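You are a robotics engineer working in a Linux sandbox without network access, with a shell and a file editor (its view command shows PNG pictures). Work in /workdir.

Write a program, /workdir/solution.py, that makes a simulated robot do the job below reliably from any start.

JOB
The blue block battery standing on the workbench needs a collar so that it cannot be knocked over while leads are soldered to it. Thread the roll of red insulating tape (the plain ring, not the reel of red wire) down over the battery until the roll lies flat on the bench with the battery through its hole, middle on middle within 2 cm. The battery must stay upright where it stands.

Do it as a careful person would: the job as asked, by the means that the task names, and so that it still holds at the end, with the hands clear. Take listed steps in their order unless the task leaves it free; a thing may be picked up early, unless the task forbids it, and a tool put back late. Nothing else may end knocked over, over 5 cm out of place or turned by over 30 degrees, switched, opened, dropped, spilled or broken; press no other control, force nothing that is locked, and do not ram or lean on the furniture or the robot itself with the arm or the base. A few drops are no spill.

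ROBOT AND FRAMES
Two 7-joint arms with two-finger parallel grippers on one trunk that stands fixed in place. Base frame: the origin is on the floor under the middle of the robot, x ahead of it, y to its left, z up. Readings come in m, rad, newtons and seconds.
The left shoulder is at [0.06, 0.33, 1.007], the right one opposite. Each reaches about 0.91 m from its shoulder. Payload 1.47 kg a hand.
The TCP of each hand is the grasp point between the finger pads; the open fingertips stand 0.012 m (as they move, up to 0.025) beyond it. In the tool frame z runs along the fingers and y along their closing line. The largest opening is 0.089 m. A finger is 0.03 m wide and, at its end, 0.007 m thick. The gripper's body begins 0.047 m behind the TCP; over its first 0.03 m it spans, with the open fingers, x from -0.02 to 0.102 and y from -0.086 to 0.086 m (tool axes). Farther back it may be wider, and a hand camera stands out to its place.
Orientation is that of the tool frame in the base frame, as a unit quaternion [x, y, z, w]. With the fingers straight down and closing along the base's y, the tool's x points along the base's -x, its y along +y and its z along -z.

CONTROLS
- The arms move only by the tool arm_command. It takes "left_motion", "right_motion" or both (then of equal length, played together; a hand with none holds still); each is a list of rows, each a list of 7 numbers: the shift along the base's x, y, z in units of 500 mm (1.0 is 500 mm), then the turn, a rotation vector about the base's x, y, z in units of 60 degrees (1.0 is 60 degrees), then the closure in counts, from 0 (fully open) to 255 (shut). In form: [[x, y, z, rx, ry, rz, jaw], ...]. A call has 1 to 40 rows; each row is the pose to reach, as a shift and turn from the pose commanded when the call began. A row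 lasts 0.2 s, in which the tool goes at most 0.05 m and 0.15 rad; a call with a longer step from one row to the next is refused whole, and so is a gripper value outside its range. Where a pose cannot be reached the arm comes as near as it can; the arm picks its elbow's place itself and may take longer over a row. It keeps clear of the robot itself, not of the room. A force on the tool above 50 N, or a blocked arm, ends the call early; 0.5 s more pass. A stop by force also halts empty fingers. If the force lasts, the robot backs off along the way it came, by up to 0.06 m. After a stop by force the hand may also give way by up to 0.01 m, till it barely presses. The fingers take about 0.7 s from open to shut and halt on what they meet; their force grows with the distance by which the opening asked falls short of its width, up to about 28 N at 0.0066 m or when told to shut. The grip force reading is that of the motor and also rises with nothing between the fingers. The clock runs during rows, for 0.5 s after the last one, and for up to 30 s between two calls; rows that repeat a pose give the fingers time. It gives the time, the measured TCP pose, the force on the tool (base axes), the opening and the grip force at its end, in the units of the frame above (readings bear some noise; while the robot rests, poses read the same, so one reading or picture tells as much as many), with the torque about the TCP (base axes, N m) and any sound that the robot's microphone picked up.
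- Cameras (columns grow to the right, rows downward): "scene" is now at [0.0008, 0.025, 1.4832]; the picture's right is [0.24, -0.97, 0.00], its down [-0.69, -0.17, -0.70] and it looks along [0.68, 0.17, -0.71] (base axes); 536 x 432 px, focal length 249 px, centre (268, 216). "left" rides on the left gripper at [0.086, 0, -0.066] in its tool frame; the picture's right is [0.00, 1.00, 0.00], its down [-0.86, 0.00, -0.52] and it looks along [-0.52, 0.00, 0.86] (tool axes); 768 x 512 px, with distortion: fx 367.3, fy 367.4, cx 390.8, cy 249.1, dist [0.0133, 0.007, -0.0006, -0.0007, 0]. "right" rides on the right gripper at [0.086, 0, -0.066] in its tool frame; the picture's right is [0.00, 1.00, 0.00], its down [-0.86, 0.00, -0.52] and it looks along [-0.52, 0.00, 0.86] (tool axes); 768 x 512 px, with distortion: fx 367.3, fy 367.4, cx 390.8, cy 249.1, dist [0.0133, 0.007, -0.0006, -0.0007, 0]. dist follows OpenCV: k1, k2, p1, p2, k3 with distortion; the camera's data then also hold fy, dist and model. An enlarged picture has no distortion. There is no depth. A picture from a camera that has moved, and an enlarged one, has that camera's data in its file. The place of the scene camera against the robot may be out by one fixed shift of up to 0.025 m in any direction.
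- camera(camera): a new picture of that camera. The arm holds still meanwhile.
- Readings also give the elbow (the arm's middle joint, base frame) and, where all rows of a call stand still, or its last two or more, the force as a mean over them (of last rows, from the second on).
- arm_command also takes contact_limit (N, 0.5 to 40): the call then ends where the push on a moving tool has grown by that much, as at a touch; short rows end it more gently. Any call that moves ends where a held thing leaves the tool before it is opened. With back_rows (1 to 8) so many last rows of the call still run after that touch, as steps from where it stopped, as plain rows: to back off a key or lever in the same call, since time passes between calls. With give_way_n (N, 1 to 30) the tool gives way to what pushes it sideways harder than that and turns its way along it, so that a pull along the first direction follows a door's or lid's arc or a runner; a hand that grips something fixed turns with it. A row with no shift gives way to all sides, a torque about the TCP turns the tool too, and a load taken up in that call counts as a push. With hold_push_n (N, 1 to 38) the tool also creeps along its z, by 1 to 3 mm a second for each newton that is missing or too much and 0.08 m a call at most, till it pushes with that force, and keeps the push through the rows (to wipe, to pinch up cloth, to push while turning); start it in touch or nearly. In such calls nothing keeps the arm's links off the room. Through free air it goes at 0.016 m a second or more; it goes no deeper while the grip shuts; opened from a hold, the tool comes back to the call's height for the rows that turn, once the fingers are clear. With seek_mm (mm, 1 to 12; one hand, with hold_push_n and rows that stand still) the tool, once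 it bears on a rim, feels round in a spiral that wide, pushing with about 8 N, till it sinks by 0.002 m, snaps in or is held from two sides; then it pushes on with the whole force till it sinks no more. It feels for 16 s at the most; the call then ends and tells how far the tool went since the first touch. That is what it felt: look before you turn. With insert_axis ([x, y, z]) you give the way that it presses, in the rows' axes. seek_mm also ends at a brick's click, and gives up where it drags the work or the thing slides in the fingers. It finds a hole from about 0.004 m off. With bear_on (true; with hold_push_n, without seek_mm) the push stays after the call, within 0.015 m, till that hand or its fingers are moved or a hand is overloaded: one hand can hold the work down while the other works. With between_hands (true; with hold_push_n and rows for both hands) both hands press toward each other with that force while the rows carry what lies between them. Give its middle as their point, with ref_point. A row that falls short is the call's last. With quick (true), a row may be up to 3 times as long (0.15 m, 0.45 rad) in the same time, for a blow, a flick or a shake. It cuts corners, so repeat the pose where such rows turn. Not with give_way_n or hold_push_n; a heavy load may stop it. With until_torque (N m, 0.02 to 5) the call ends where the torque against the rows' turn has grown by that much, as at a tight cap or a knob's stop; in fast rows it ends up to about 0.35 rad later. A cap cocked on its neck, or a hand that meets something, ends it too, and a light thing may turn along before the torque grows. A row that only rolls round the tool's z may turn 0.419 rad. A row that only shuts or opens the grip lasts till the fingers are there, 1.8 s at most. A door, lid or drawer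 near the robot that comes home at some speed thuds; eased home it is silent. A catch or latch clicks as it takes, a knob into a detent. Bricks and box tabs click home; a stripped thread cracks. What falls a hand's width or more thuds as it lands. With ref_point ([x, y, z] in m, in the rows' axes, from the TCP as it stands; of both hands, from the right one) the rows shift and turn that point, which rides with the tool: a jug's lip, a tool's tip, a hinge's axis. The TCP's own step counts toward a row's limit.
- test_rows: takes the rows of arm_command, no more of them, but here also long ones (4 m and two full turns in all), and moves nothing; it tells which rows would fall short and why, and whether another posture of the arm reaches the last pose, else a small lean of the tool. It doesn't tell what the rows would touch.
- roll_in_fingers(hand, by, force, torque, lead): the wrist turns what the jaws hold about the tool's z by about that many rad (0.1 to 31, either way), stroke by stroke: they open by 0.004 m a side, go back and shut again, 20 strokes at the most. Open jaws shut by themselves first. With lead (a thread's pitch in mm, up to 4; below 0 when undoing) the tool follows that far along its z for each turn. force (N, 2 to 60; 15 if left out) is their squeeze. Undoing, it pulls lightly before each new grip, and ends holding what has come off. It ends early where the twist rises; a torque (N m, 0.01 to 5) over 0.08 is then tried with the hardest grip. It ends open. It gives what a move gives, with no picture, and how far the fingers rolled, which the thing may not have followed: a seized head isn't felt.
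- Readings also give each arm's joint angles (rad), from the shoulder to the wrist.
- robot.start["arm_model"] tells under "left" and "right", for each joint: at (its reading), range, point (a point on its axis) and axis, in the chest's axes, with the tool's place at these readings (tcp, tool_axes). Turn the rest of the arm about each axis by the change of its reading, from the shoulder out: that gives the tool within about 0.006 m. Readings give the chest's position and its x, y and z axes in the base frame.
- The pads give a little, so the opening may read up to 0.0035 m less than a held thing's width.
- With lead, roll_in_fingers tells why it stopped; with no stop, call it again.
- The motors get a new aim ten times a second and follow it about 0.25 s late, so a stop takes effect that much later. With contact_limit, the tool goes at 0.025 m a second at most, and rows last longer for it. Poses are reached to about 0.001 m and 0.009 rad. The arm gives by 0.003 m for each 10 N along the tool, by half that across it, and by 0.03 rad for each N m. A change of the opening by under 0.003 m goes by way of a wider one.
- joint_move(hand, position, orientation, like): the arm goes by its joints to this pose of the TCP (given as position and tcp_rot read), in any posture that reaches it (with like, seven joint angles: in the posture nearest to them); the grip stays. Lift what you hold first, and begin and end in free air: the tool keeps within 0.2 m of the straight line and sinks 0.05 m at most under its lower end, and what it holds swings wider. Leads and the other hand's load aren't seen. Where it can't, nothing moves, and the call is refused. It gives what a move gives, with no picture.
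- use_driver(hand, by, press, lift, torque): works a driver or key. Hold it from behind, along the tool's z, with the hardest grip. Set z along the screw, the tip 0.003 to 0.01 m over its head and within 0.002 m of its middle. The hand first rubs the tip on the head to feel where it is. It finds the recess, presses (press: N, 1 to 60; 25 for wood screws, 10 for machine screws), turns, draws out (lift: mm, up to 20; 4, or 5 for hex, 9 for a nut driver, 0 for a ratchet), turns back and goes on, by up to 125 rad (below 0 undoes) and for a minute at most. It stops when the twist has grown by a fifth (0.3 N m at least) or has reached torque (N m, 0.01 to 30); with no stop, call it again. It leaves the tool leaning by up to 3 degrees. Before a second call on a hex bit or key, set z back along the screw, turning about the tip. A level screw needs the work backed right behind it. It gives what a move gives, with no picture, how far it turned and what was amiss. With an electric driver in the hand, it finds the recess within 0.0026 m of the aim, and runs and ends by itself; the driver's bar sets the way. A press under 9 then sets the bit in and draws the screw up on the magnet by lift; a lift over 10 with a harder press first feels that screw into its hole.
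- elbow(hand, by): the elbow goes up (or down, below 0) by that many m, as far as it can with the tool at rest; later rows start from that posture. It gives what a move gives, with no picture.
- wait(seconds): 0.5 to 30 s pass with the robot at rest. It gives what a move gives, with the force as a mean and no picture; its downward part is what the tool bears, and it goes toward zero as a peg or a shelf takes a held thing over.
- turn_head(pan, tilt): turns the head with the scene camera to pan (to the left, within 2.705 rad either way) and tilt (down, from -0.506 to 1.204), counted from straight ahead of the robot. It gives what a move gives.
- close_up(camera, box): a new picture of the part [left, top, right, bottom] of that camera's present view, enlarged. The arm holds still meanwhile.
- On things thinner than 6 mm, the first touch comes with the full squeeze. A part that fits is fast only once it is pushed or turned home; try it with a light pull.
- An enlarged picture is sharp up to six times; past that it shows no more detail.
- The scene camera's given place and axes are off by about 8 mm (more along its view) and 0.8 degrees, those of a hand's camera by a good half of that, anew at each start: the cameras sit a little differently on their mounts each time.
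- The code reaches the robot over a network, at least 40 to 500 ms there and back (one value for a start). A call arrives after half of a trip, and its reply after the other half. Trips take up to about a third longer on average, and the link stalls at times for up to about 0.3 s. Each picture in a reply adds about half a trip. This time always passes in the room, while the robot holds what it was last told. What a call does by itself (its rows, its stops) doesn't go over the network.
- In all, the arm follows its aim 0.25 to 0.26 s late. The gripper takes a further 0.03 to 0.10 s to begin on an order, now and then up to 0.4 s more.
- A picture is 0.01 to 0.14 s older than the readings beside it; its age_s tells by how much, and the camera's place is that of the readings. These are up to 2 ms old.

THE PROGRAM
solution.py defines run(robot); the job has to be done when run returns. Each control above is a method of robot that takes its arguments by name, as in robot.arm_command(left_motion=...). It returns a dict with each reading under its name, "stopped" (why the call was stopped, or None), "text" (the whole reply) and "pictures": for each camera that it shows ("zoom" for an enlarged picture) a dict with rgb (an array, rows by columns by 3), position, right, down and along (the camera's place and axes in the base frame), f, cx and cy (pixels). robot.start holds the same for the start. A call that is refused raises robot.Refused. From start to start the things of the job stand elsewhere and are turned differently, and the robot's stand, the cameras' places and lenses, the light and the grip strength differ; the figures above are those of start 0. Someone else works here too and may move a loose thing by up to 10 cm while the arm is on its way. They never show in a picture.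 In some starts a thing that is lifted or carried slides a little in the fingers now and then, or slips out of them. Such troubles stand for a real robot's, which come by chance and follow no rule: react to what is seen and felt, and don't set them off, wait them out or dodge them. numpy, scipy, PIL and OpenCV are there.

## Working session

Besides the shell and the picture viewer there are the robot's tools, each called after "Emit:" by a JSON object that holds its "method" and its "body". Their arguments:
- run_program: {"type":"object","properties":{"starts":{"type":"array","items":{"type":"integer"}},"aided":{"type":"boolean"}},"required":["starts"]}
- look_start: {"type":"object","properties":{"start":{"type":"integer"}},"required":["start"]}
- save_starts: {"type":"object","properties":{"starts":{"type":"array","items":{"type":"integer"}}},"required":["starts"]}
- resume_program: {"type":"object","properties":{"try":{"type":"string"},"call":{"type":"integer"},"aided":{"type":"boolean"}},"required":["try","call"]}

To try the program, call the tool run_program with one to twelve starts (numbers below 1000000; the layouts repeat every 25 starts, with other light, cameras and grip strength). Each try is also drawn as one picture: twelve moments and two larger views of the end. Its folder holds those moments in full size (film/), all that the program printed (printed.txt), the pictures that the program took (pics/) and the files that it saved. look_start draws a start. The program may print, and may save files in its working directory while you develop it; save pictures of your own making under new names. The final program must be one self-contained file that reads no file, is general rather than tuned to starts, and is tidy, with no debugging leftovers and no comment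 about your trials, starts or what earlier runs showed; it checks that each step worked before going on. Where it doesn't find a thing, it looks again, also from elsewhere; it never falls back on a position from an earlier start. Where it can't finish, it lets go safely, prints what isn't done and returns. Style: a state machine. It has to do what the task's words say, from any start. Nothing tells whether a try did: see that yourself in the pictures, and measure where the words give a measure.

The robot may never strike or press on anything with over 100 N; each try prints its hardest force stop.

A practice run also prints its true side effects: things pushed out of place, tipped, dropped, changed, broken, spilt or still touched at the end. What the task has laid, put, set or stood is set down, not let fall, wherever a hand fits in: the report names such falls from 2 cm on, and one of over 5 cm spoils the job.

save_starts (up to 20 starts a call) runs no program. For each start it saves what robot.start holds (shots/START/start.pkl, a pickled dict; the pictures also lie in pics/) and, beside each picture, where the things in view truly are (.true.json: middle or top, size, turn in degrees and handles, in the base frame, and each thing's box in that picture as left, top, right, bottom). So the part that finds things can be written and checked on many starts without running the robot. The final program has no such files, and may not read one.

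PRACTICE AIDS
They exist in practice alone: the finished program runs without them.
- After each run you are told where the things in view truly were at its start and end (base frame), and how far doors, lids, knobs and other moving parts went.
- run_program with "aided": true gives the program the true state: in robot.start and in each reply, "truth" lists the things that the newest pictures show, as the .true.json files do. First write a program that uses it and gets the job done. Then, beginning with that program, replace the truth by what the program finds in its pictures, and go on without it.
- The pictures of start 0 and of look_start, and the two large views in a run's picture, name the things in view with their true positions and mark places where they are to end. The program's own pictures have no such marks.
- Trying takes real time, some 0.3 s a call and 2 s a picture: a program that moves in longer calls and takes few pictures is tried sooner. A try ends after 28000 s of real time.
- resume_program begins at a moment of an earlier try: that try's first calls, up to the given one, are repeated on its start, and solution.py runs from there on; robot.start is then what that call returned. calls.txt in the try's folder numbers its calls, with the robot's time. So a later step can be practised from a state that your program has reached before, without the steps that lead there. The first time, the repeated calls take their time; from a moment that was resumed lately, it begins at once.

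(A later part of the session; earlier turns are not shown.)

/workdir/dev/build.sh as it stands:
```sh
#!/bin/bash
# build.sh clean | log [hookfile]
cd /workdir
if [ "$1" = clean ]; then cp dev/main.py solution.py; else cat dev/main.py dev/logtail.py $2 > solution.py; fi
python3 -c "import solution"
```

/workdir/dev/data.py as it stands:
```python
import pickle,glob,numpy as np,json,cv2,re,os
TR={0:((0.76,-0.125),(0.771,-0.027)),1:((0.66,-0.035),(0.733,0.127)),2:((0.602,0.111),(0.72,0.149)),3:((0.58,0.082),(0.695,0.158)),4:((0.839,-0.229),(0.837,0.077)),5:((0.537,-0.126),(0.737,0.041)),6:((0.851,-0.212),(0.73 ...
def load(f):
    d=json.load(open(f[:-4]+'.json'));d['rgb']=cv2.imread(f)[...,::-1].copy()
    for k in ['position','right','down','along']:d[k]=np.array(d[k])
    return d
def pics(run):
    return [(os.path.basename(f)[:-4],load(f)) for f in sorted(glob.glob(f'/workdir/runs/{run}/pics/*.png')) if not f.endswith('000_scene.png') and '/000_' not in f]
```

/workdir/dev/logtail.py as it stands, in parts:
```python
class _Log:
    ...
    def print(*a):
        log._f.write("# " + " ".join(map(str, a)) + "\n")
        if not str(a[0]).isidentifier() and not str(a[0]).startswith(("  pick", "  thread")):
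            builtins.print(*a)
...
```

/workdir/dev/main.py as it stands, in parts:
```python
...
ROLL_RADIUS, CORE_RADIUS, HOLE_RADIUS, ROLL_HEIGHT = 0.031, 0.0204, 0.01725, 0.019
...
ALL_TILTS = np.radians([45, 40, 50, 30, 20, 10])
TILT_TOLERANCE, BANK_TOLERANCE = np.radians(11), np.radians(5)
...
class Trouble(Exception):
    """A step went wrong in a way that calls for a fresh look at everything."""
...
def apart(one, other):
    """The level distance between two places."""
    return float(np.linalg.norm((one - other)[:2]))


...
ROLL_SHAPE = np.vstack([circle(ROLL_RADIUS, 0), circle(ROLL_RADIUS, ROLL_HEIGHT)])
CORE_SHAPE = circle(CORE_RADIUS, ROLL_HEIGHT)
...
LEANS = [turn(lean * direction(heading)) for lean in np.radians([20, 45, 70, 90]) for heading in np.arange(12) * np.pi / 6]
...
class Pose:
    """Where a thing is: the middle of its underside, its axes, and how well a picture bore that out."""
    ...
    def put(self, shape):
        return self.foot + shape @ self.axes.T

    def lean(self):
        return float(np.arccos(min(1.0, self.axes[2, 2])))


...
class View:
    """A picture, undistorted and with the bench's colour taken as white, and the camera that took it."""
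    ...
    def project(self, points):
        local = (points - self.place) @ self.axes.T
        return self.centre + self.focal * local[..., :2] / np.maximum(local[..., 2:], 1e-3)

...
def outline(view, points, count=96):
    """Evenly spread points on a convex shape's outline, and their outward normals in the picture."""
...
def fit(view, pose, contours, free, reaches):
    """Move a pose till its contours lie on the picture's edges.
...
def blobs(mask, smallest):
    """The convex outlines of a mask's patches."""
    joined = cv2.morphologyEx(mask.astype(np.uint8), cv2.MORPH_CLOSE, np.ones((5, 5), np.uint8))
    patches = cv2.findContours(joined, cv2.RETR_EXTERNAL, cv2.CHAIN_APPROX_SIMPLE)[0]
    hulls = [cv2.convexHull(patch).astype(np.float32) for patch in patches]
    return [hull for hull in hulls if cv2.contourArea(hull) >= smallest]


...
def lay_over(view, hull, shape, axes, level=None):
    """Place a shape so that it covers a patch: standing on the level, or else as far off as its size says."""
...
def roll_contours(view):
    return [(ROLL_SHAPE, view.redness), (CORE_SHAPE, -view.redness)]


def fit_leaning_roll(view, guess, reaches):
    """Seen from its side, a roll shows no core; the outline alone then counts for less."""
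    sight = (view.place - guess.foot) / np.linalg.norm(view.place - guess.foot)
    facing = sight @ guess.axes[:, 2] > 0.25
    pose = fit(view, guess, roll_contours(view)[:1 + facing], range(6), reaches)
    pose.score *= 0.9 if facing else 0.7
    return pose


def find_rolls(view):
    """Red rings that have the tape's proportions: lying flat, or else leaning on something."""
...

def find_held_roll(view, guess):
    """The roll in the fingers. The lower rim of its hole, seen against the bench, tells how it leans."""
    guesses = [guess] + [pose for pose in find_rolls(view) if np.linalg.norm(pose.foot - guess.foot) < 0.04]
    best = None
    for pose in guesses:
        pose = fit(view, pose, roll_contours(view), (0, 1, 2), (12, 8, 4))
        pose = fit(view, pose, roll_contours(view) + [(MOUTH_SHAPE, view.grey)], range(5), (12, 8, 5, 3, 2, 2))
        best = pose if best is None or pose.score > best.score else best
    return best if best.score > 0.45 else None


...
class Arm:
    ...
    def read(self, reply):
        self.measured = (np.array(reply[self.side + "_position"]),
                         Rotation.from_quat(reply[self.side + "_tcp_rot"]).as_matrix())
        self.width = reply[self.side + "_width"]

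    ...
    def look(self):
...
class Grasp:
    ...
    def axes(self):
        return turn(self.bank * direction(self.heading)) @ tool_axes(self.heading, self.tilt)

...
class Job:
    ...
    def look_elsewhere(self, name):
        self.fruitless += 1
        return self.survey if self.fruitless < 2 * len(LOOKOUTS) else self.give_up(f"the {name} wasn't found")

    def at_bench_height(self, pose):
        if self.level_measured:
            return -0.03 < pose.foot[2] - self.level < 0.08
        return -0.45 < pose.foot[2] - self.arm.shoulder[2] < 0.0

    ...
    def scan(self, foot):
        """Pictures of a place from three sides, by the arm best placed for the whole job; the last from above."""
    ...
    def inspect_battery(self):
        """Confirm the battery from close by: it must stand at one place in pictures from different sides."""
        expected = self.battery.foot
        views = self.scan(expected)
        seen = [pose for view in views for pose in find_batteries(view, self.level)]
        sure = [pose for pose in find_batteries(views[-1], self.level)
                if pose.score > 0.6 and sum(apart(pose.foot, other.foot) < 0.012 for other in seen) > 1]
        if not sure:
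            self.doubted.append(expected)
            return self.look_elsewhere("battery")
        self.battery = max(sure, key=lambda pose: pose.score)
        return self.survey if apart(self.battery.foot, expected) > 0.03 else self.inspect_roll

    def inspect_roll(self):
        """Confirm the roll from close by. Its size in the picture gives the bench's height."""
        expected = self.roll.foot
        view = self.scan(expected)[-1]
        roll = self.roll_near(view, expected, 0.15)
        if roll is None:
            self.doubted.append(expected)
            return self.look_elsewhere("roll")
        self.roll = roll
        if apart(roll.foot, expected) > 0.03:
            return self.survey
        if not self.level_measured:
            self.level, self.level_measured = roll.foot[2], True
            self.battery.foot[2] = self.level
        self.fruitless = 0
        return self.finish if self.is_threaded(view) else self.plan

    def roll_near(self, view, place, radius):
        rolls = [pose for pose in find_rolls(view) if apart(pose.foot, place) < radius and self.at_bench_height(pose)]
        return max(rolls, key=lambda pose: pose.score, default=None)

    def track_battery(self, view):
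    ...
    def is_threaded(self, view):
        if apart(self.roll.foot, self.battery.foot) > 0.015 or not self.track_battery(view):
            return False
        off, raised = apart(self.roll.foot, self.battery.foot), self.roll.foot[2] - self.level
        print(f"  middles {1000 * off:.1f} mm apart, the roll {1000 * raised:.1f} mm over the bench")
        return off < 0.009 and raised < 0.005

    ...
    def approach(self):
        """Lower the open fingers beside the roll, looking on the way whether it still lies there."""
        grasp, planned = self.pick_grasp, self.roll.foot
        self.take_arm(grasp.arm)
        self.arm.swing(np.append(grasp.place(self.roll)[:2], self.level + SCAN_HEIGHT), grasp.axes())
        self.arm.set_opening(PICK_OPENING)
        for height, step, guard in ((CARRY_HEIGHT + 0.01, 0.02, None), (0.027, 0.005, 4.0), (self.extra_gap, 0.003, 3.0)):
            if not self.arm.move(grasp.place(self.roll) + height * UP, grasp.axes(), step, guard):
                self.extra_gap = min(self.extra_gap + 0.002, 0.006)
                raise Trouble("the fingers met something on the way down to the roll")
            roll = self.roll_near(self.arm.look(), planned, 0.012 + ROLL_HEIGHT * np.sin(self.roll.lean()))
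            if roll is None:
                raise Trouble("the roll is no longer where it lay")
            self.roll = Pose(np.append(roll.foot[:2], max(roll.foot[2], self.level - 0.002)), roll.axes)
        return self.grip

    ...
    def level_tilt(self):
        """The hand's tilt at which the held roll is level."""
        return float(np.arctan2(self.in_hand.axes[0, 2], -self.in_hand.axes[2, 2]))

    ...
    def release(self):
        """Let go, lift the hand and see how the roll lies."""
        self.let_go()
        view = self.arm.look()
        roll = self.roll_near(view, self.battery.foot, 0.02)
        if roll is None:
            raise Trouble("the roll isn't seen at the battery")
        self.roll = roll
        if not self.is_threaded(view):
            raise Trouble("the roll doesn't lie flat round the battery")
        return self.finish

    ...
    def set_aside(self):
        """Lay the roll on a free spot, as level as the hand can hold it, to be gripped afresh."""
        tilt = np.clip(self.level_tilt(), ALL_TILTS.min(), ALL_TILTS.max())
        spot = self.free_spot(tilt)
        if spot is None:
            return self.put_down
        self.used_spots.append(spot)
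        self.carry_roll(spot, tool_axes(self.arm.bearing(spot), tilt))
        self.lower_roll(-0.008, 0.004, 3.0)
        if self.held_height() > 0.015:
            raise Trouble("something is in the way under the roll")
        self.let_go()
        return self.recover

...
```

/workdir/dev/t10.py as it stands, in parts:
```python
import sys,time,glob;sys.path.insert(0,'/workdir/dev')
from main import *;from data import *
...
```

```bash
cd /workdir && for s in 61 75 76 77; do echo == $s; grep "^#" runs/017_start$s/log.txt | grep -v "in hand\|battery True" | cut -c1-110 | tr '\n' ';' | sed 's/# //g' | cut -c1-2600; echo; done; ls runs/017_start75/pics | grep png | tr '\n' ' '
```

```text
== 61
survey;inspect_battery;inspect_roll;plan;  pick right h 29 t 45 cost 0.0;  thread right h 40 t 45 cost 0.0;  roll [0.6501, -0.0001, 0.7996] lean 0 score 1.00 detour False;approach;grip;carry;  DROP at battery;  trouble: test drop;recover;withdraw;survey;inspect_battery;inspect_roll;plan;  pick right h 41 t 45 cost 0.0;  thread right h 40 t 45 cost 0.0;  roll [0.5882, 0.1218, 0.8236] lean 58 score 0.90 detour True;approach;  trouble: the roll is no longer where it lay;recover;withdraw;survey;inspect_battery;inspect_roll;plan;  pick right h 41 t 45 cost 0.0;  thread right h 40 t 45 cost 0.0;  roll [0.5882, 0.1224, 0.824] lean 58 score 0.90 detour True;approach;  trouble: the roll is no longer where it lay;recover;withdraw;survey;inspect_battery;inspect_roll;plan;  pick right h 41 t 45 cost 0.0;  thread right h 40 t 45 cost 0.0;  roll [0.5883, 0.1222, 0.8238] lean 58 score 0.90 detour True;approach;  trouble: the roll is no longer where it lay;recover;withdraw;survey;inspect_battery;inspect_roll;plan;  pick right h 41 t 45 cost 0.0;  thread right h 40 t 45 cost 0.0;  roll [0.5885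, 0.1217, 0.8238] lean 58 score 0.90 detour True;approach;grip;set_aside;recover;withdraw;survey;inspect_battery;inspect_roll;plan;  pick right h 40 t 45 cost 0.0;  thread right h 40 t 45 cost 0.0;  roll [0.5166, 0.0514, 0.7994] lean 0 score 1.00 detour False;approach;grip;carry;align;thread;release;  middles 1.0 mm apart, the roll 0.0 mm over the bench;finish;withdraw;Done: the roll of tape lies flat on the bench round the upright battery.;shifts [([-0.9, -0.7, -0.7], 0.4), ([1.4, 3.0, 0.8], 0.38)] level 0.7996152142044298;

== 75
survey;inspect_battery;inspect_roll;plan;  pick right h 16 t 45 cost 0.0;  thread right h 23 t 45 cost 0.0;  roll [0.7603, -0.1254, 0.7996] lean 0 score 1.00 detour False;approach;grip;  trouble: the roll slipped out of the fingers;recover;withdraw;survey;inspect_battery;inspect_roll;plan;  pick right h 17 t 45 cost 0.0;  thread right h 23 t 45 cost 0.0;  roll [0.7599, -0.1205, 0.7994] lean 0 score 1.00 detour False;approach;grip;carry;  DROP at battery;  trouble: test drop;recover;withdraw;survey;inspect_battery;inspect_roll;survey;inspect_battery;inspect_roll;survey;inspect_battery;inspect_roll;survey;inspect_battery;inspect_roll;survey;inspect_battery;inspect_roll;survey;inspect_battery;inspect_roll;survey;inspect_battery;inspect_roll;survey;inspect_battery;inspect_roll;withdraw;Not done: the roll of tape doesn't lie round the battery; the roll wasn't found.;shifts [([-1.2, -1.4, 2.1], 0.43), ([2.0, 4.1, -5.2], 0.43)] level 0.7995588542631655;

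== 76
survey;inspect_battery;inspect_roll;plan;  pick left h -31 t 45 cost 0.0;  thread left h -17 t 45 cost 0.0;  roll [0.6607, -0.0342, 0.7994] lean 0 score 1.00 detour False;approach;grip;carry;  DROP at battery;  trouble: test drop;recover;withdraw;survey;inspect_battery;inspect_roll;plan;  pick left h -12 t 45 cost 0.0;  thread left h -17 t 45 cost 0.0;  roll [0.7104, 0.1343, 0.8247] lean 61 score 0.90 detour True;approach;grip;  trouble: the roll isn't seen in the fingers;set_aside;recover;withdraw;survey;inspect_battery;inspect_roll;plan;  pick right h 36 t 45 cost 0.0;  thread right h 34 t 45 cost 0.0;  roll [0.6121, 0.0682, 0.7992] lean 0 score 1.00 detour False;approach;grip;carry;align;thread;release;  middles 0.2 mm apart, the roll 0.1 mm over the bench;finish;withdraw;Done: the roll of tape lies flat on the bench round the upright battery.;shifts [([5.1, 3.5, 1.4], 0.37), ([2.0, -1.8, 1.4], 0.48)] level 0.7994322449089278;

== 77
survey;inspect_battery;inspect_roll;plan;  pick right h 39 t 45 cost 0.0;  thread right h 36 t 45 cost 0.0;  roll [0.603, 0.1105, 0.8001] lean 0 score 1.00 detour False;approach;grip;carry;  DROP at battery;  trouble: test drop;recover;withdraw;survey;survey;inspect_battery;survey;inspect_battery;survey;inspect_battery;inspect_roll;plan;  pick right h 26 t 45 cost 0.1;  thread left h -15 t 45 cost 0.0;  roll [0.697, 0.1378, 0.8236] lean 58 score 0.90 detour True;approach;grip;set_aside;recover;withdraw;survey;inspect_battery;inspect_roll;plan;  pick right h 35 t 45 cost 0.0;  thread right h 36 t 45 cost 0.0;  roll [0.615, 0.0626, 0.7997] lean 0 score 1.00 detour False;approach;grip;carry;align;thread;release;  middles 1.0 mm apart, the roll 0.2 mm over the bench;finish;withdraw;Done: the roll of tape lies flat on the bench round the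 upright battery.;shifts [([-1.9, -2.9, -5.9], 0.47), ([1.9, -2.5, 2.6], 0.48)] level 0.8000558960027123;

000_left.png 000_right.png 000_scene.png 004_left.png 005_right.png 008_right.png 011_right.png 013_right.png 015_right.png 018_right.png 020_right.png 025_right.png 028_right.png 030_right.png 040_left.png 041_right.png 045_right.png 047_right.png 049_right.png 051_right.png 054_right.png 056_right.png 061_right.png 064_right.png 066_right.png 070_right.png 072_right.png 084_left.png 085_right.png 089_left.png 091_left.png 093_left.png 096_left.png 098_left.png 100_left.png 104_left.png 105_right.png 109_left.png 111_left.png 113_left.png 115_left.png 118_left.png 120_left.png 124_left.png 125_right.png 129_left.png 131_left.png 133_left.png 135_left.png 138_left.png 140_left.png 144_left.png 145_right.png 148_left.png 150_left.png 153_left.png 155_left.png 157_left.png 159_left.png 163_left.png 164_right.png 167_left.png 169_left.png 172_left.png 174_left.png 176_left.png 178_left.png 182_left.png 183_right.png 186_left.png 188_left.png 190_left.png 193_left.png 195_left.png 197_left.png 200_left.png 201_right.png 205_left.png 207_left.png 209_left.png 211_left.png 213_left.png 216_left.png 219_left.png 220_right.png 223_left.png 225_left.png 228_left.png 230_left.png 232_left.png 234_left.png 
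```

```bash
cd /workdir && cat dev/mont.py; ls runs/017_start61/pics | grep png | tr '\n' ' ' | cut -c1-700; P=runs/017_start75/pics; python3 dev/mont.py 3 0.6 $P/084_left.png $P/085_right.png $P/093_left.png $P/096_left.png $P/098_left.png $P/100_left.png
```

```text
import sys,cv2,numpy as np,os
def mont(fs,cols=2,scale=1.0,out='/tmp/m.png'):
    ims=[]
    for f in fs:
        im=cv2.imread(f) if isinstance(f,str) else f
        c=np.zeros((int(512*scale),int(768*scale),3),np.uint8)
        k=min(c.shape[0]/im.shape[0],c.shape[1]/im.shape[1])
        im=cv2.resize(im,None,fx=k,fy=k,interpolation=cv2.INTER_AREA)[:c.shape[0],:c.shape[1]]
        c[:im.shape[0],:im.shape[1]]=im
        if isinstance(f,str):cv2.putText(c,'/'.join(f.split('/')[-3::2]),(4,14),0,0.45,(0,255,255),1)
        ims.append(c)
    while len(ims)%cols:ims.append(np.zeros_like(ims[0]))
    cv2.imwrite(out,np.vstack([np.hstack(ims[i:i+cols]) for i in range(0,len(ims),cols)]))
if __name__=='__main__':
    mont(sys.argv[3:],int(sys.argv[1]),float(sys.argv[2]))
000_left.png 000_right.png 000_scene.png 004_left.png 005_right.png 008_right.png 011_right.png 013_right.png 015_right.png 017_right.png 020_right.png 024_right.png 027_right.png 029_right.png 033_right.png 035_right.png 046_left.png 047_right.png 051_right.png 053_right.png 056_right.png 058_right.png 060_right.png 063_right.png 067_right.png 070_right.png 076_left.png 077_right.png 081_right.png 083_right.png 085_right.png 087_right.png 090_right.png 092_right.png 097_right.png 099_right.png 102_right.png 108_left.png 109_right.png 113_right.png 115_right.png 117_right.png 120_right.png 122_right.png 124_right.png 129_right.png 131_right.png 137_left.png 138_right.png 142_right.png 144_ri
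```

View /tmp/m.png

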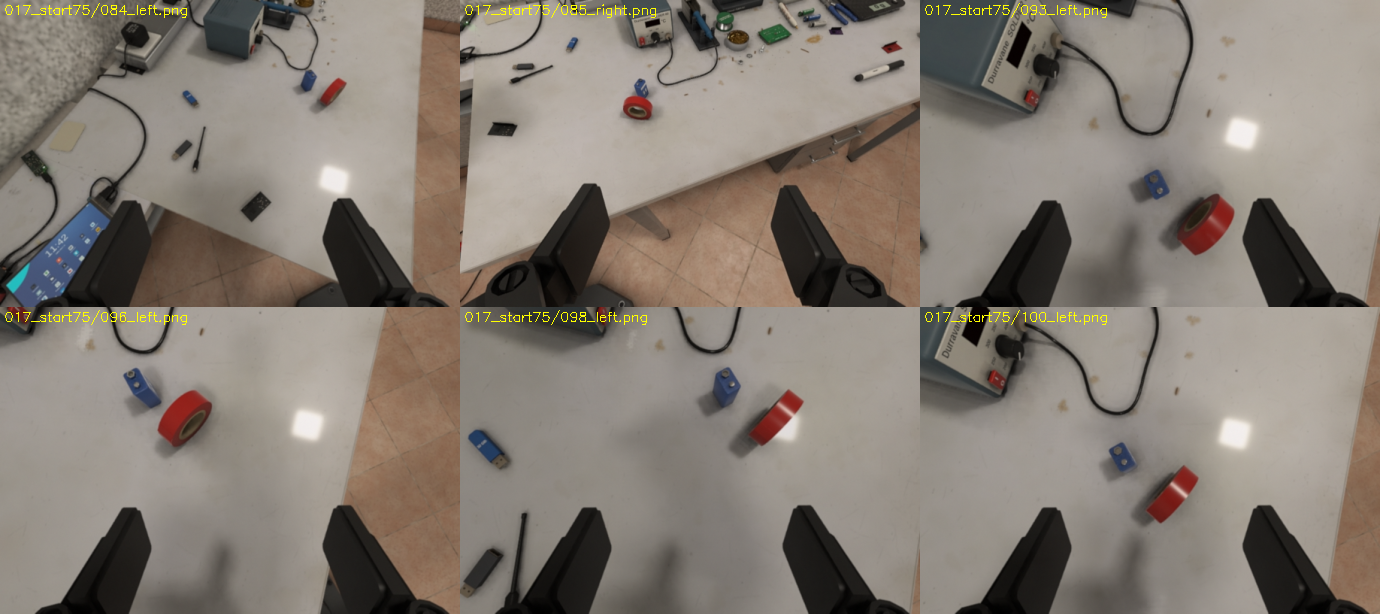

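```bash
cd /workdir && cat > dev/t11.py <<'EOF'
import sys; sys.path.insert(0,'/workdir/dev')
import numpy as np, cv2, glob, os
from main import *
import main
from data import load
def rep(f):
    v=View(load(f))
    out=[]
    for hull in blobs(v.red,1200):
        wide = max(3.0, 0.06 * np.sqrt(cv2.contourArea(hull)))
        reaches = (wide, wide, wide, 3, 2, 2)
        g=sorted((lay_over(v, hull, ROLL_SHAPE, axes) for axes in LEANS), key=lambda pose: -pose.score)[:6]
        ps=[fit_leaning_roll(v,x,reaches) for x in g]
        out.append(' '.join(f"[{x.score:.2f}->{p.score:.2f} l{np.degrees(p.lean()):.0f}]" for x,p in zip(g,ps)))
    print(os.path.basename(f), [(np.round(p.put(ROLL_SHAPE).mean(0),3).tolist(), round(np.degrees(p.lean())), round(p.score,2)) for p in find_rolls(v)])
    for o in out: print('     ',o)
for f in sys.argv[1:]: rep(f)
EOF
P=runs/017_start75/pics; python3 dev/t11.py $P/084_left.png $P/085_right.png $P/093_left.png $P/096_left.png $P/098_left.png $P/100_left.png $P/120_left.png;  P=runs/017_start61/pics; python3 dev/t11.py $P/063_right.png $P/067_right.png $P/070_right.png $P/097_right.png $P/099_right.png $P/102_right.png $P/129_right.png $P/131_right.png; python3 dev/mont.py 3 0.6 $P/063_right.png $P/067_right.png $P/070_right.png $P/097_right.png $P/099_right.png $P/102_right.png
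```

```text
084_left.png [([0.731, -0.066, 0.819], 81, 0.6)]
085_right.png [([0.728, -0.043, 0.815], 90, 0.9)]
      [0.94->0.50 l26] [0.93->0.70 l90] [0.93->0.90 l90] [0.91->0.50 l26] [0.90->0.50 l26] [0.88->0.90 l90]
093_left.png [([0.713, -0.054, 0.83], 90, 0.9)]
      [0.86->0.90 l90] [0.86->0.70 l91] [0.83->0.35 l55] [0.80->0.34 l55] [0.78->0.90 l90] [0.78->0.70 l91]
096_left.png [([0.714, -0.053, 0.83], 90, 0.9)]
      [0.91->0.37 l49] [0.88->0.70 l90] [0.88->0.90 l90] [0.81->0.34 l49] [0.79->0.70 l90] [0.79->0.90 l90]
098_left.png []
      [0.81->0.36 l76] [0.79->0.54 l83] [0.79->0.55 l97] [0.78->0.36 l83] [0.73->0.56 l76] [0.70->0.37 l82]
100_left.png []
      [0.82->0.31 l77] [0.81->0.31 l77] [0.80->0.31 l65] [0.78->0.31 l65] [0.76->0.31 l65] [0.75->0.31 l65]
120_left.png []
      [0.84->0.31 l74] [0.84->0.31 l66] [0.81->0.31 l74] [0.77->0.31 l66] [0.76->0.31 l66] [0.74->0.32 l66]
063_right.png [([0.584, 0.119, 0.83], 58, 0.9)]
      [0.89->0.90 l58] [0.89->0.31 l53] [0.88->0.36 l47] [0.87->0.30 l53] [0.84->0.21 l17] [0.84->0.16 l18]
      [0.73->0.13 l60] [0.70->0.15 l50] [0.68->0.21 l53] [0.64->0.25 l74] [0.64->0.24 l88] [0.64->0.19 l92]
067_right.png [([0.583, 0.119, 0.831], 58, 0.9)]
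      [0.88->0.34 l48] [0.87->0.90 l58] [0.86->0.22 l61] [0.86->0.21 l61] [0.84->0.21 l61] [0.83->0.18 l15]
      [0.78->0.23 l53] [0.77->0.22 l66] [0.76->0.27 l89] [0.76->0.23 l74] [0.75->0.15 l52] [0.71->0.32 l84]
070_right.png []
      [0.81->0.33 l105] [0.81->0.30 l85] [0.81->0.26 l54] [0.81->0.29 l48] [0.76->0.26 l78] [0.76->0.28 l94]
      [0.88->0.29 l48] [0.88->0.30 l48] [0.86->0.24 l57] [0.86->0.24 l56] [0.83->0.17 l63] [0.82->0.30 l45]
097_right.png [([0.583, 0.119, 0.831], 58, 0.9)]
      [0.88->0.33 l48] [0.87->0.90 l58] [0.87->0.22 l61] [0.86->0.22 l61] [0.83->0.22 l61] [0.83->0.18 l16]
      [0.77->0.23 l51] [0.76->0.21 l65] [0.75->0.28 l90] [0.75->0.23 l73] [0.74->0.19 l56] [0.71->0.32 l89]
099_right.png [([0.583, 0.119, 0.831], 58, 0.9)]
      [0.82->0.26 l48] [0.81->0.23 l103] [0.81->0.28 l86] [0.81->0.26 l63] [0.77->0.26 l77] [0.75->0.21 l57]
      [0.89->0.29 l48] [0.88->0.90 l58] [0.87->0.24 l56] [0.86->0.24 l56] [0.83->0.30 l48] [0.83->0.29 l48]
102_right.png []
      [0.88->0.25 l48] [0.87->0.24 l48] [0.85->0.24 l55] [0.85->0.23 l55] [0.83->0.13 l60] [0.82->0.25 l48]
129_right.png [([0.583, 0.119, 0.831], 58, 0.9)]
      [0.88->0.33 l48] [0.87->0.90 l58] [0.86->0.22 l61] [0.86->0.22 l61] [0.84->0.23 l62] [0.82->0.19 l18]
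      [0.79->0.21 l49] [0.77->0.20 l67] [0.76->0.24 l88] [0.76->0.23 l74] [0.75->0.20 l47] [0.71->0.09 l24]
131_right.png []
      [0.82->0.25 l63] [0.82->0.20 l103] [0.82->0.33 l86] [0.80->0.27 l48] [0.77->0.28 l94] [0.76->0.20 l53]
      [0.89->0.30 l48] [0.88->0.29 l48] [0.86->0.24 l56] [0.86->0.23 l56] [0.83->0.17 l61] [0.83->0.30 l48]
```

View /tmp/m.png

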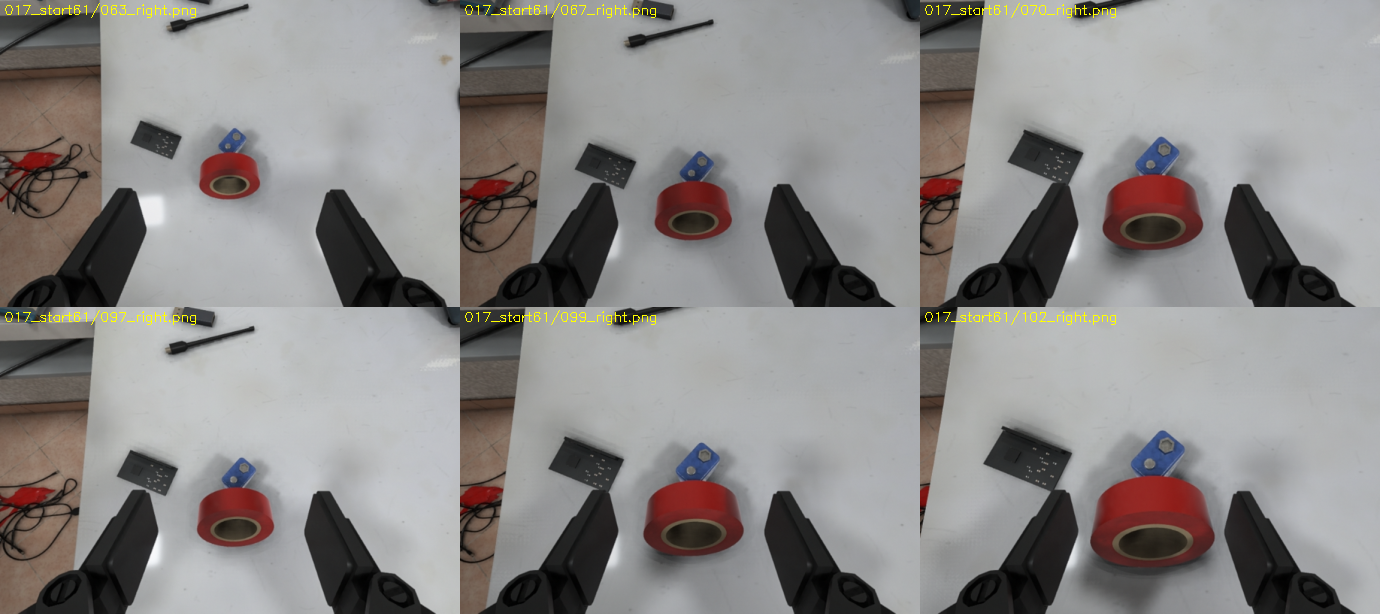

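```bash
cd /workdir && cat dev/t10.py; cat > dev/t12.py <<'EOF'
import sys,time; sys.path.insert(0,'/workdir/dev')
import numpy as np, cv2, glob, os
from main import *
import main
from data import load
SETS={'017_start75':((0.714,-0.053,0.831),90,84,240),'017_start61':((0.583,0.119,0.831),58,46,165),'017_start76':((0.7104,0.1343,0.83),61,44,72),'017_start77':((0.692,0.135,0.831),58,44,108)}
def go():
  for run,(c,lean,a,b) in SETS.items():
    c=np.array(c); res=[]; t=time.time(); n=0
    for f in sorted(glob.glob(f'/workdir/runs/{run}/pics/*.png')):
        k=int(os.path.basename(f)[:3])
        if not a<=k<=b: continue
        v=View(load(f)); px=v.project(c)
        if not (20<px[0]<748 and 20<px[1]<492): continue
        ps=[p for p in main.find_rolls(v)]; n+=1
        near=[p for p in ps if apart(p.put(ROLL_SHAPE).mean(0),c)<0.04]
        s=f"{k}:"
        if near:
            p=max(near,key=lambda p:p.score); s+=f"{np.degrees(p.lean()):.0f}/{p.score:.2f}/{1000*np.linalg.norm(p.put(ROLL_SHAPE).mean(0)-c):.0f}"
        else: s+='--'
        if len(ps)>len(near): s+='+FP'
        res.append(s)
    print(run,' '.join(res),f'{(time.time()-t)/n:.2f}s')
if __name__=='__main__': go()
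EOF
python3 dev/t12.py
```

```text
import sys,time,glob;sys.path.insert(0,'/workdir/dev')
from main import *;from data import *
from multiprocessing import Pool
np.set_printoptions(precision=3,suppress=True,linewidth=200)
def one(f):
    p=load(f);v=View(p)
    s=int(re.search(r'start(\d+)',f).group(1))%25
    rs=find_rolls(v);bs=find_batteries(v,0.8)
    out=[]
    for r in rs:
        if len(rs)>1 or r.lean()>0.15 or not 0.77<r.foot[2]<0.88: out.append(f'R {f[14:]} {r.foot} lean {np.degrees(r.lean()):.0f} {r.score:.2f}')
    for b in bs:
        if apart(b.foot,np.r_[TR[s][1],0])>0.025: out.append(f'B {f[14:]} {b.foot} {b.score:.2f}')
    return out
fs=[f for r in sys.argv[1:] for f in sorted(glob.glob(f'/workdir/runs/{r}/pics/*.png')) if 'scene' not in f and '/000_' not in f and 'zoom' not in f]
print(len(fs))
with Pool(4) as P:
    for o in P.imap(one,fs):
        for l in o:print(l)
017_start75 84:81/0.60/24 85:90/0.90/23 89:-- 91:90/0.80/3 93:90/0.90/2 96:90/0.90/1 98:-- 100:-- 104:-- 105:90/0.90/15 109:-- 111:90/0.80/3 113:90/0.90/2 115:90/0.90/1 118:-- 120:-- 125:90/0.90/15 129:90/0.70/2 131:-- 133:90/0.89/2 135:90/0.90/1 138:-- 140:-- 144:-- 145:90/0.89/14 148:-- 150:90/0.85/4 153:90/0.90/2 155:90/0.90/1 157:-- 159:-- 163:83/0.61/23 164:89/0.90/24 167:-- 169:90/0.80/3 172:90/0.90/2 174:90/0.90/1 176:-- 178:-- 182:-- 183:90/0.89/15 186:-- 188:90/0.75/3 190:90/0.90/2 193:90/0.90/1 195:-- 197:-- 201:90/0.90/16 205:90/0.70/2 207:-- 209:90/0.84/2 211:90/0.90/1 213:-- 216:-- 219:-- 220:90/0.89/15 223:-- 225:90/0.81/3 228:90/0.90/2 230:90/0.90/1 232:-- 234:-- 0.12s
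017_start61 46:58/0.90/14 47:59/0.88/5 51:58/0.90/2 53:58/0.90/1 56:58/0.90/1 58:58/0.90/2 60:58/0.90/1 63:58/0.90/1 67:58/0.90/1 70:-- 76:58/0.90/14 77:59/0.88/4 81:58/0.90/2 83:58/0.90/1 85:58/0.90/1 87:58/0.90/2 90:58/0.90/2 92:58/0.90/1 97:58/0.90/1 99:58/0.90/0 102:-- 108:58/0.90/14 109:58/0.88/4 113:58/0.90/2 115:58/0.90/1 117:58/0.90/2 120:58/0.90/2 122:58/0.90/1 124:58/0.90/1 129:58/0.90/0 131:-- 137:58/0.90/14 138:59/0.88/5 142:58/0.90/2 144:58/0.90/1 146:58/0.90/2 148:58/0.90/2 151:58/0.90/2 153:58/0.90/1 157:58/0.90/0 160:58/0.90/1 162:57/0.75/1 165:58/0.76/62 0.11s
017_start76 47:63/0.89/5 48:61/0.89/14 52:61/0.88/7 54:61/0.90/6 57:61/0.90/6 59:61/0.89/7 61:61/0.90/6 64:61/0.90/7 69:61/0.90/7 71:61/0.90/8 0.10s
017_start77 49:58/0.89/16 50:58/0.88/5 54:58/0.90/14 55:58/0.88/5 59:58/0.90/11 61:71/0.63/14 63:-- 67:58/0.90/15 72:58/0.90/11 74:72/0.63/14 76:-- 80:57/0.90/17 85:58/0.90/10 87:58/0.90/12 90:58/0.90/10 92:58/0.90/10 94:58/0.90/12 97:58/0.90/10 103:58/0.90/6 106:58/0.90/6 108:58/0.83/6 0.11s
```

```bash
cd /workdir && python3 - <<'EOF'
p='dev/main.py'
s=open(p).read()
old=s[s.index("def fit_leaning_roll"):s.index("def find_held_roll")]
new='''def fit_leaning_roll(view, guess, wide):
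    """Seen from its side, a roll shows no core; the outline alone then counts for less."""
    pose = fit(view, guess, roll_contours(view)[:1], range(6), np.multiply(wide, (3, 3, 2, 2, 1, 1)))
    sight = (view.place - pose.foot) / np.linalg.norm(view.place - pose.foot)
    facing = sight @ pose.axes[:, 2] > 0.25
    pose = fit(view, pose, roll_contours(view)[:1 + facing], range(6), (wide, 3, 2, 2))
    pose.score *= 0.9 if facing else 0.7
    return pose


def find_rolls(view):
    """Red rings that have the tape's proportions: lying flat, or else leaning or standing on edge."""
    found = []
    for hull in blobs(view.red, 250):
        wide = max(3.0, 0.06 * np.sqrt(cv2.contourArea(hull)))
        flat = lay_over(view, hull, ROLL_SHAPE, np.eye(3))
        poses = [fit(view, flat, roll_contours(view), (0, 1, 2), (wide, wide, wide, 3, 2, 2))] if flat.score > 0.7 else []
        if not poses or poses[0].score < 0.8:
            guesses = sorted((lay_over(view, hull, ROLL_SHAPE, axes) for axes in LEANS), key=lambda pose: -pose.score)
            poses += [fit_leaning_roll(view, guess, wide) for guess in guesses[:8] if guess.score > 0.75]
        found += sorted(poses, key=lambda pose: pose.score)[-1:]
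    return [pose for pose in found if pose.score > 0.55]


'''
s=s.replace(old,new)
open(p,'w').write(s)
EOF
python3 dev/t12.py
```

```text
017_start75 84:84/0.61/22 85:90/0.90/14+FP 89:97/0.56/4 91:90/0.80/3 93:90/0.90/2 96:90/0.90/1 98:75/0.55/115 100:-- 104:91/0.70/11 105:90/0.90/15 109:83/0.57/4 111:90/0.80/3 113:90/0.90/2 115:90/0.90/1 118:-- 120:-- 125:90/0.90/15 129:90/0.70/2 131:91/0.66/3 133:90/0.89/2 135:90/0.90/1 138:-- 140:-- 144:-- 145:90/0.90/14 148:83/0.58/4 150:90/0.85/3 153:90/0.90/2 155:90/0.90/1 157:-- 159:-- 163:84/0.61/24 164:90/0.90/14 167:83/0.55/4 169:90/0.80/3 172:90/0.90/2 174:90/0.90/1 176:-- 178:-- 182:91/0.70/12 183:90/0.87/15 186:83/0.56/4 188:90/0.75/3 190:90/0.90/2 193:90/0.90/1 195:-- 197:-- 201:90/0.90/16 205:90/0.70/2 207:86/0.63/5 209:91/0.70/2 211:90/0.90/1 213:75/0.55/115 216:-- 219:-- 220:90/0.90/14 223:97/0.58/4 225:90/0.81/3 228:90/0.90/2 230:90/0.90/1 232:-- 234:-- 0.17s
017_start61 46:58/0.90/14 47:58/0.88/5 51:58/0.90/2 53:58/0.90/1 56:58/0.90/1 58:58/0.90/2 60:58/0.90/1 63:58/0.90/1 67:58/0.90/1 70:58/0.90/1 76:58/0.90/14 77:59/0.88/5+FP 81:58/0.90/2 83:58/0.90/2 85:58/0.90/1 87:58/0.90/2 90:58/0.90/2 92:58/0.90/1 97:58/0.90/0 99:58/0.90/1 102:58/0.87/1 108:58/0.90/14 109:58/0.88/4+FP 113:58/0.90/2 115:58/0.90/1 117:58/0.90/2+FP 120:58/0.90/2 122:58/0.90/1 124:58/0.90/1 129:58/0.90/0 131:58/0.90/1 137:58/0.90/14 138:59/0.88/5 142:58/0.90/2 144:58/0.90/2 146:58/0.90/1 148:58/0.90/2 151:58/0.90/2 153:58/0.90/1 157:58/0.90/0 160:58/0.90/1 162:58/0.86/1 165:58/0.77/62 0.15s
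017_start76 47:57/0.90/8 48:61/0.89/14 52:61/0.88/7 54:61/0.90/6 57:61/0.90/6 59:61/0.89/7 61:61/0.90/6 64:61/0.90/7 69:61/0.90/7 71:61/0.90/8 0.13s
017_start77 49:55/0.90/28 50:59/0.88/6+FP 54:55/0.90/24 55:58/0.89/5 59:58/0.90/11 61:-- 63:-- 67:58/0.90/14 72:58/0.90/11 74:-- 76:-- 80:57/0.90/17 85:58/0.90/10 87:58/0.90/12 90:58/0.90/10 92:58/0.90/10 94:58/0.90/11 97:58/0.90/10 103:58/0.90/6 106:58/0.90/6 108:58/0.83/6 0.14s
```

```bash
cd /workdir && python3 - <<'EOF'
p='dev/main.py'
s=open(p).read()
old=s[s.index("def fit_leaning_roll"):s.index("def find_rolls")]
new='''def fit_leaning_roll(view, guess, wide):
    """Fit the outline first, then the core as well; that counts only on a face that is turned to the camera."""
    pose = fit(view, guess, roll_contours(view)[:1], range(6), np.multiply(wide, (3, 3, 2, 2, 1, 1)))
    pose = fit(view, pose, roll_contours(view), range(6), (wide, 3, 2, 2))
    sight = view.place - pose.put(CORE_SHAPE).mean(0)
    pose.score *= 0.9 if sight @ pose.axes[:, 2] > 0.15 * np.linalg.norm(sight) else 0.0
    return pose


'''
s=s.replace(old,new)
s=s.replace('''        view = self.scan(expected)[-1]
        roll = self.roll_near(view, expected, 0.15)
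        if roll is None:
            self.doubted.append(expected)
            return self.look_elsewhere("roll")
        self.roll = roll
        if apart(roll.foot, expected) > 0.03:
            return self.survey
''','''        views = self.scan(expected)
        roll = self.roll_near(views[-1:], expected, 0.15) or self.roll_near(views, expected, 0.15)
        if roll is None:
            self.doubted.append(expected)
            return self.look_elsewhere("roll")
        self.roll = roll
        if apart(roll.foot, expected) > 0.045:
            return self.survey
''')
s=s.replace("return self.finish if self.is_threaded(view) else self.plan","return self.finish if self.is_threaded(views[-1]) else self.plan")
s=s.replace('''    def roll_near(self, view, place, radius):
        rolls = [pose for pose in find_rolls(view) if apart(pose.foot, place) < radius and self.at_bench_height(pose)]
        return max(rolls, key=lambda pose: pose.score, default=None)
''','''    def roll_near(self, views, place, radius):
        rolls = [pose for view in views for pose in find_rolls(view)
                 if apart(pose.foot, place) < radius and self.at_bench_height(pose)]
        return max(rolls, key=lambda pose: pose.score, default=None)

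    def track_roll(self, view):
        """Measure the roll anew near its last place, a leaning one by its outline. Returns whether it is there."""
        roll = self.roll_near([view], self.roll.foot, 0.012)
        if roll is None and self.roll.lean() > BANK_TOLERANCE:
            roll = fit(view, self.roll, roll_contours(view)[:1], (0, 1), (16, 10, 5, 2, 2))
        if roll is None or roll.score < 0.55:
            return False
        self.roll = Pose(np.append(roll.foot[:2], max(roll.foot[2], self.level - 0.002)), roll.axes)
        return True
''')
s=s.replace('''        grasp, planned = self.pick_grasp, self.roll.foot
''','''        grasp = self.pick_grasp
''')
s=s.replace('''            roll = self.roll_near(self.arm.look(), planned, 0.012 + ROLL_HEIGHT * np.sin(self.roll.lean()))
            if roll is None:
                raise Trouble("the roll is no longer where it lay")
            self.roll = Pose(np.append(roll.foot[:2], max(roll.foot[2], self.level - 0.002)), roll.axes)
''','''            if not self.track_roll(self.arm.look()):
                raise Trouble("the roll is no longer where it lay")
''')
s=s.replace("roll = self.roll_near(view, self.battery.foot, 0.02)","roll = self.roll_near([view], self.battery.foot, 0.02)")
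s=s.replace('''        tilt = np.clip(self.level_tilt(), ALL_TILTS.min(), ALL_TILTS.max())
''','''        tilt = max(np.linspace(ALL_TILTS.min(), ALL_TILTS.max(), 41), key=lambda each: abs(np.cos(each - self.level_tilt())))
''')
open(p,'w').write(s)
EOF
python3 dev/t12.py; python3 dev/t10.py '016_*' '012_*' | cut -c1-150 | head -40
```

```text
017_start75 84:-- 85:90/0.90/14 89:-- 91:90/0.80/3 93:90/0.90/2 96:90/0.90/1 98:-- 100:-- 104:-- 105:90/0.90/15 109:-- 111:90/0.80/3 113:90/0.90/2 115:90/0.90/1 118:-- 120:-- 125:90/0.90/15 129:-- 131:-- 133:90/0.89/2 135:90/0.90/1 138:-- 140:-- 144:-- 145:90/0.90/14 148:-- 150:90/0.85/3 153:90/0.90/2 155:90/0.90/1 157:-- 159:-- 163:-- 164:90/0.90/14 167:-- 169:90/0.80/3 172:90/0.90/2 174:90/0.90/1 176:-- 178:-- 182:-- 183:90/0.87/15 186:-- 188:90/0.75/3 190:90/0.90/2 193:90/0.90/1 195:-- 197:-- 201:90/0.90/16 205:-- 207:-- 209:-- 211:90/0.90/1 213:-- 216:-- 219:-- 220:90/0.90/14 223:-- 225:90/0.81/3 228:90/0.90/2 230:90/0.90/1 232:-- 234:-- 0.18s
017_start61 46:58/0.90/14 47:58/0.88/5 51:58/0.90/2 53:58/0.90/1 56:58/0.90/1 58:58/0.90/2 60:58/0.90/1 63:58/0.90/1 67:58/0.90/1 70:58/0.90/1 76:58/0.90/14 77:59/0.88/5 81:58/0.90/2 83:58/0.90/2 85:58/0.90/1 87:58/0.90/2 90:58/0.90/2 92:58/0.90/1 97:58/0.90/0 99:58/0.90/1 102:58/0.87/1 108:58/0.90/14 109:58/0.88/4 113:58/0.90/2 115:58/0.90/1 117:58/0.90/2 120:58/0.90/2 122:58/0.90/1 124:58/0.90/1 129:58/0.90/0 131:58/0.90/1 137:58/0.90/14 138:59/0.88/5 142:58/0.90/2 144:58/0.90/2 146:58/0.90/1 148:58/0.90/2 151:58/0.90/2 153:58/0.90/1 157:58/0.90/0 160:58/0.90/1 162:58/0.86/1 165:58/0.77/62 0.17s
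017_start76 47:57/0.90/8 48:61/0.89/14 52:61/0.88/7 54:61/0.90/6 57:61/0.90/6 59:61/0.89/7 61:61/0.90/6 64:61/0.90/7 69:61/0.90/7 71:61/0.90/8 0.14s
017_start77 49:55/0.90/28 50:59/0.88/6 54:55/0.90/24 55:58/0.89/5 59:58/0.90/11 61:-- 63:-- 67:58/0.90/14 72:58/0.90/11 74:-- 76:-- 80:57/0.90/17 85:58/0.90/10 87:58/0.90/12 90:58/0.90/10 92:58/0.90/10 94:58/0.90/11 97:58/0.90/10 103:58/0.90/6 106:58/0.90/6 108:58/0.83/6 0.14s
276
B 016_start51/pics/011_left.png [0.845 0.244 0.8  ] 0.45
B 016_start51/pics/063_left.png [0.845 0.245 0.8  ] 0.41
B 012_start29/pics/062_right.png [ 0.997 -0.042  0.8  ] 0.65
B 012_start29/pics/076_right.png [ 0.995 -0.045  0.8  ] 0.46
B 012_start32/pics/048_left.png [0.838 0.17  0.8  ] 0.42
```

```bash
cd /workdir && sed -n 74,86p runs/017_start75/calls.txt | cut -c1-150; dev/build.sh log
```

```text
74 96.1 s joint_move
75 96.2 s camera
76 97.7 s joint_move
77 97.8 s camera
78 99.5 s joint_move
79 99.7 s camera
80 102.0 s joint_move
81 102.2 s camera
82 104.3 s joint_move
83 104.5 s camera
84 107.2 s joint_move
85 108.8 s joint_move
86 109.0 s camera
```

```bash
cd /workdir && grep -n "" runs/017_start75/log.txt | grep -A14 "test drop" | cut -c1-110; sed -n 56,70p runs/017_start75/calls.txt
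```

```text
90:#   trouble: test drop
91:# recover
92:# withdraw
93:64 arm_command right t=82.0 rows=4 lim=None p=[0.7295, -0.046, 0.8868] F=[-0.1, 0.3, 0.1] w=0.0722 g=0.0 q=
94:65 arm_command right t=83.7 rows=5 lim=None p=[0.7296, -0.0466, 0.9608] F=[-0.8, 0.8, 0.2] w=0.0722 g=0.0 q
95:66 arm_command right t=85.3 rows=4 lim=None p=[0.7296, -0.0466, 0.9606] F=[0.8, 0.3, 0.5] w=0.0888 g=0.1 q=
96:67 joint_move right t=87.5 rows=0 lim=None p=[0.4999, -0.2803, 1.1168] F=[0.5, 0.3, -0.3] w=0.0888 g=0.0 q=
97:# survey
98:68 joint_move left t=89.1 rows=0 lim=None p=[0.5, 0.2802, 1.1167] F=[-0.2, 0.1, -0.5] w=0.089 g=0.0 q=[0.34
99:69 camera left
100:70 camera right
101:# inspect_battery
102:71 joint_move right t=91.5 rows=0 lim=None p=[0.4397, -0.4303, 1.1469] F=[-0.4, 0.7, -0.3] w=0.0888 g=0.1 
103:72 joint_move left t=94.4 rows=0 lim=None p=[0.6511, -0.0447, 0.9599] F=[-0.3, 0.1, 0.1] w=0.089 g=0.0 q=[
104:73 camera left
56 70.7 s arm_command
57 72.2 s arm_command
58 72.3 s camera
59 74.8 s arm_command
60 75.0 s camera
61 76.8 s arm_command
62 78.4 s arm_command
63 80.1 s arm_command
64 82.0 s arm_command
65 83.7 s arm_command
66 85.3 s arm_command
67 87.5 s joint_move
68 89.1 s joint_move
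69 89.3 s camera
70 89.7 s camera
```

Emit:
{"method": "resume_program", "body": {"try": "017_start75", "call": 67}}

```text
start 75: the program ran to its end; ended at 237 s after 115 calls; force stops 0; side effects: tape tipped; insulating tape was let fall 4 cm into its place; picture: runs/018_start75/film.png
truly, at the start (base frame, m): insulating tape middle [0.76, -0.125, 0.809], turned 166.0 degrees; white workbench top top [1.16, -0.155, 0.8], turned -45.0 degrees; block battery middle [0.771, -0.027, 0.824], turned 0.0 degrees; black spare board middle [0.559, 0.212, 0.804], turned -71.0 degrees; stub aerial middle [0.717, 0.269, 0.804], turned 59.0 degrees; usb extender middle [0.728, 0.306, 0.804], turned 28.0 degrees
truly, at the end (base frame, m): insulating tape middle [0.714, -0.053, 0.831], turned 109.0 degrees; white workbench top top [1.16, -0.155, 0.8], turned -45.0 degrees; block battery middle [0.771, -0.027, 0.824], turned 0.0 degrees; black spare board middle [0.559, 0.212, 0.804], turned -71.0 degrees; stub aerial middle [0.717, 0.269, 0.804], turned 59.0 degrees; usb extender middle [0.728, 0.306, 0.804], turned 28.0 degrees; touch display middle [0.608, 0.526, 0.808], turned 32.0 degrees
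truly, parts that move: heat dial turns from -125 (shut) to 125 (open) degrees: -125 at the start, -125 to -125 on the way, -125 at the end; soldering station switch turns from -10 (shut) to 10 (open) degrees: -10 at the start, -10 to -10 on the way, -10 at the end
  trouble: the roll is no longer where it lay
Not done: the roll of tape doesn't lie round the battery; the battery wasn't found.
```

```bash
cd /workdir && grep "^#" runs/018_start75/log.txt | grep -v "in hand\|battery True" | cut -c1-110 | tr '\n' ';' | sed 's/# //g' | cut -c1-2600; ls runs/018_start75/pics | grep png | tr '\n' ' ' | cut -c1-800
```

```text
survey;inspect_battery;survey;inspect_battery;inspect_roll;plan;  pick right h 18 t 45 cost 0.1;  thread right h 23 t 45 cost 0.0;  roll [0.7256, -0.0486, 0.8272] lean 90 score 0.90 detour True;approach;  trouble: the roll is no longer where it lay;recover;withdraw;survey;inspect_battery;survey;inspect_battery;survey;survey;inspect_battery;survey;inspect_battery;survey;inspect_battery;survey;survey;inspect_battery;withdraw;Not done: the roll of tape doesn't lie round the battery; the battery wasn't found.;shifts [([-1.2, -1.5, 2.1], 0.43), ([2.0, 4.1, -5.3], 0.41)] level 0.8272230996086918;
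086_left.png 087_right.png 091_left.png 093_left.png 095_left.png 099_left.png 100_right.png 104_left.png 106_left.png 108_left.png 111_left.png 113_left.png 115_left.png 122_right.png 124_right.png 126_right.png 132_left.png 133_right.png 137_left.png 139_left.png 141_left.png 145_left.png 146_right.png 149_left.png 152_left.png 154_left.png 157_left.png 158_right.png 162_left.png 163_right.png 166_left.png 168_left.png 171_left.png 174_left.png 175_right.png 179_left.png 181_left.png 183_left.png 186_left.png 187_right.png 191_left.png 193_left.png 195_left.png 199_left.png 200_right.png 203_left.png 204_right.png 207_left.png 210_left.png 212_left.png 
```

```bash
cd /workdir && P=runs/018_start75/pics; python3 dev/mont.py 3 0.6 $P/122_right.png $P/124_right.png $P/126_right.png; python3 dev/t11.py $P/111_left.png $P/113_left.png $P/122_right.png $P/124_right.png $P/126_right.png 2>&1 | grep png;  grep -A12 "# approach" runs/018_start75/log.txt | cut -c1-110
```

```text
# approach
29 joint_move left t=121.5 rows=0 lim=None p=[0.44, 0.4297, 1.1476] F=[0.9, 0.1, 0.1] w=0.089 g=0.2 q=[-0.305,
30 joint_move right t=124.6 rows=0 lim=None p=[0.7136, -0.0541, 0.988] F=[-0.6, -0.7, 1.2] w=0.089 g=0.0 q=[0.
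31 arm_command right t=127.0 rows=4 lim=None p=[0.7131, -0.0534, 0.987] F=[0.1, 0.5, -0.3] w=0.0786 g=0.1 q=[0
32 arm_command right t=128.7 rows=5 lim=None p=[0.7125, -0.0525, 0.9154] F=[0.4, 0.6, 0.4] w=0.0786 g=0.1 q=[0
33 camera right
34 arm_command right t=131.8 rows=10 lim=4.0 p=[0.7113, -0.0542, 0.8726] F=[0.9, -0.4, 0.3] w=0.0786 g=0.1 q=[
35 camera right
36 arm_command right t=135.3 rows=11 lim=3.0 p=[0.7101, -0.0541, 0.8455] F=[0.8, 0.5, -0.4] w=0.0786 g=0.0 q=[
37 camera right
#   trouble: the roll is no longer where it lay
# recover
# withdraw
```

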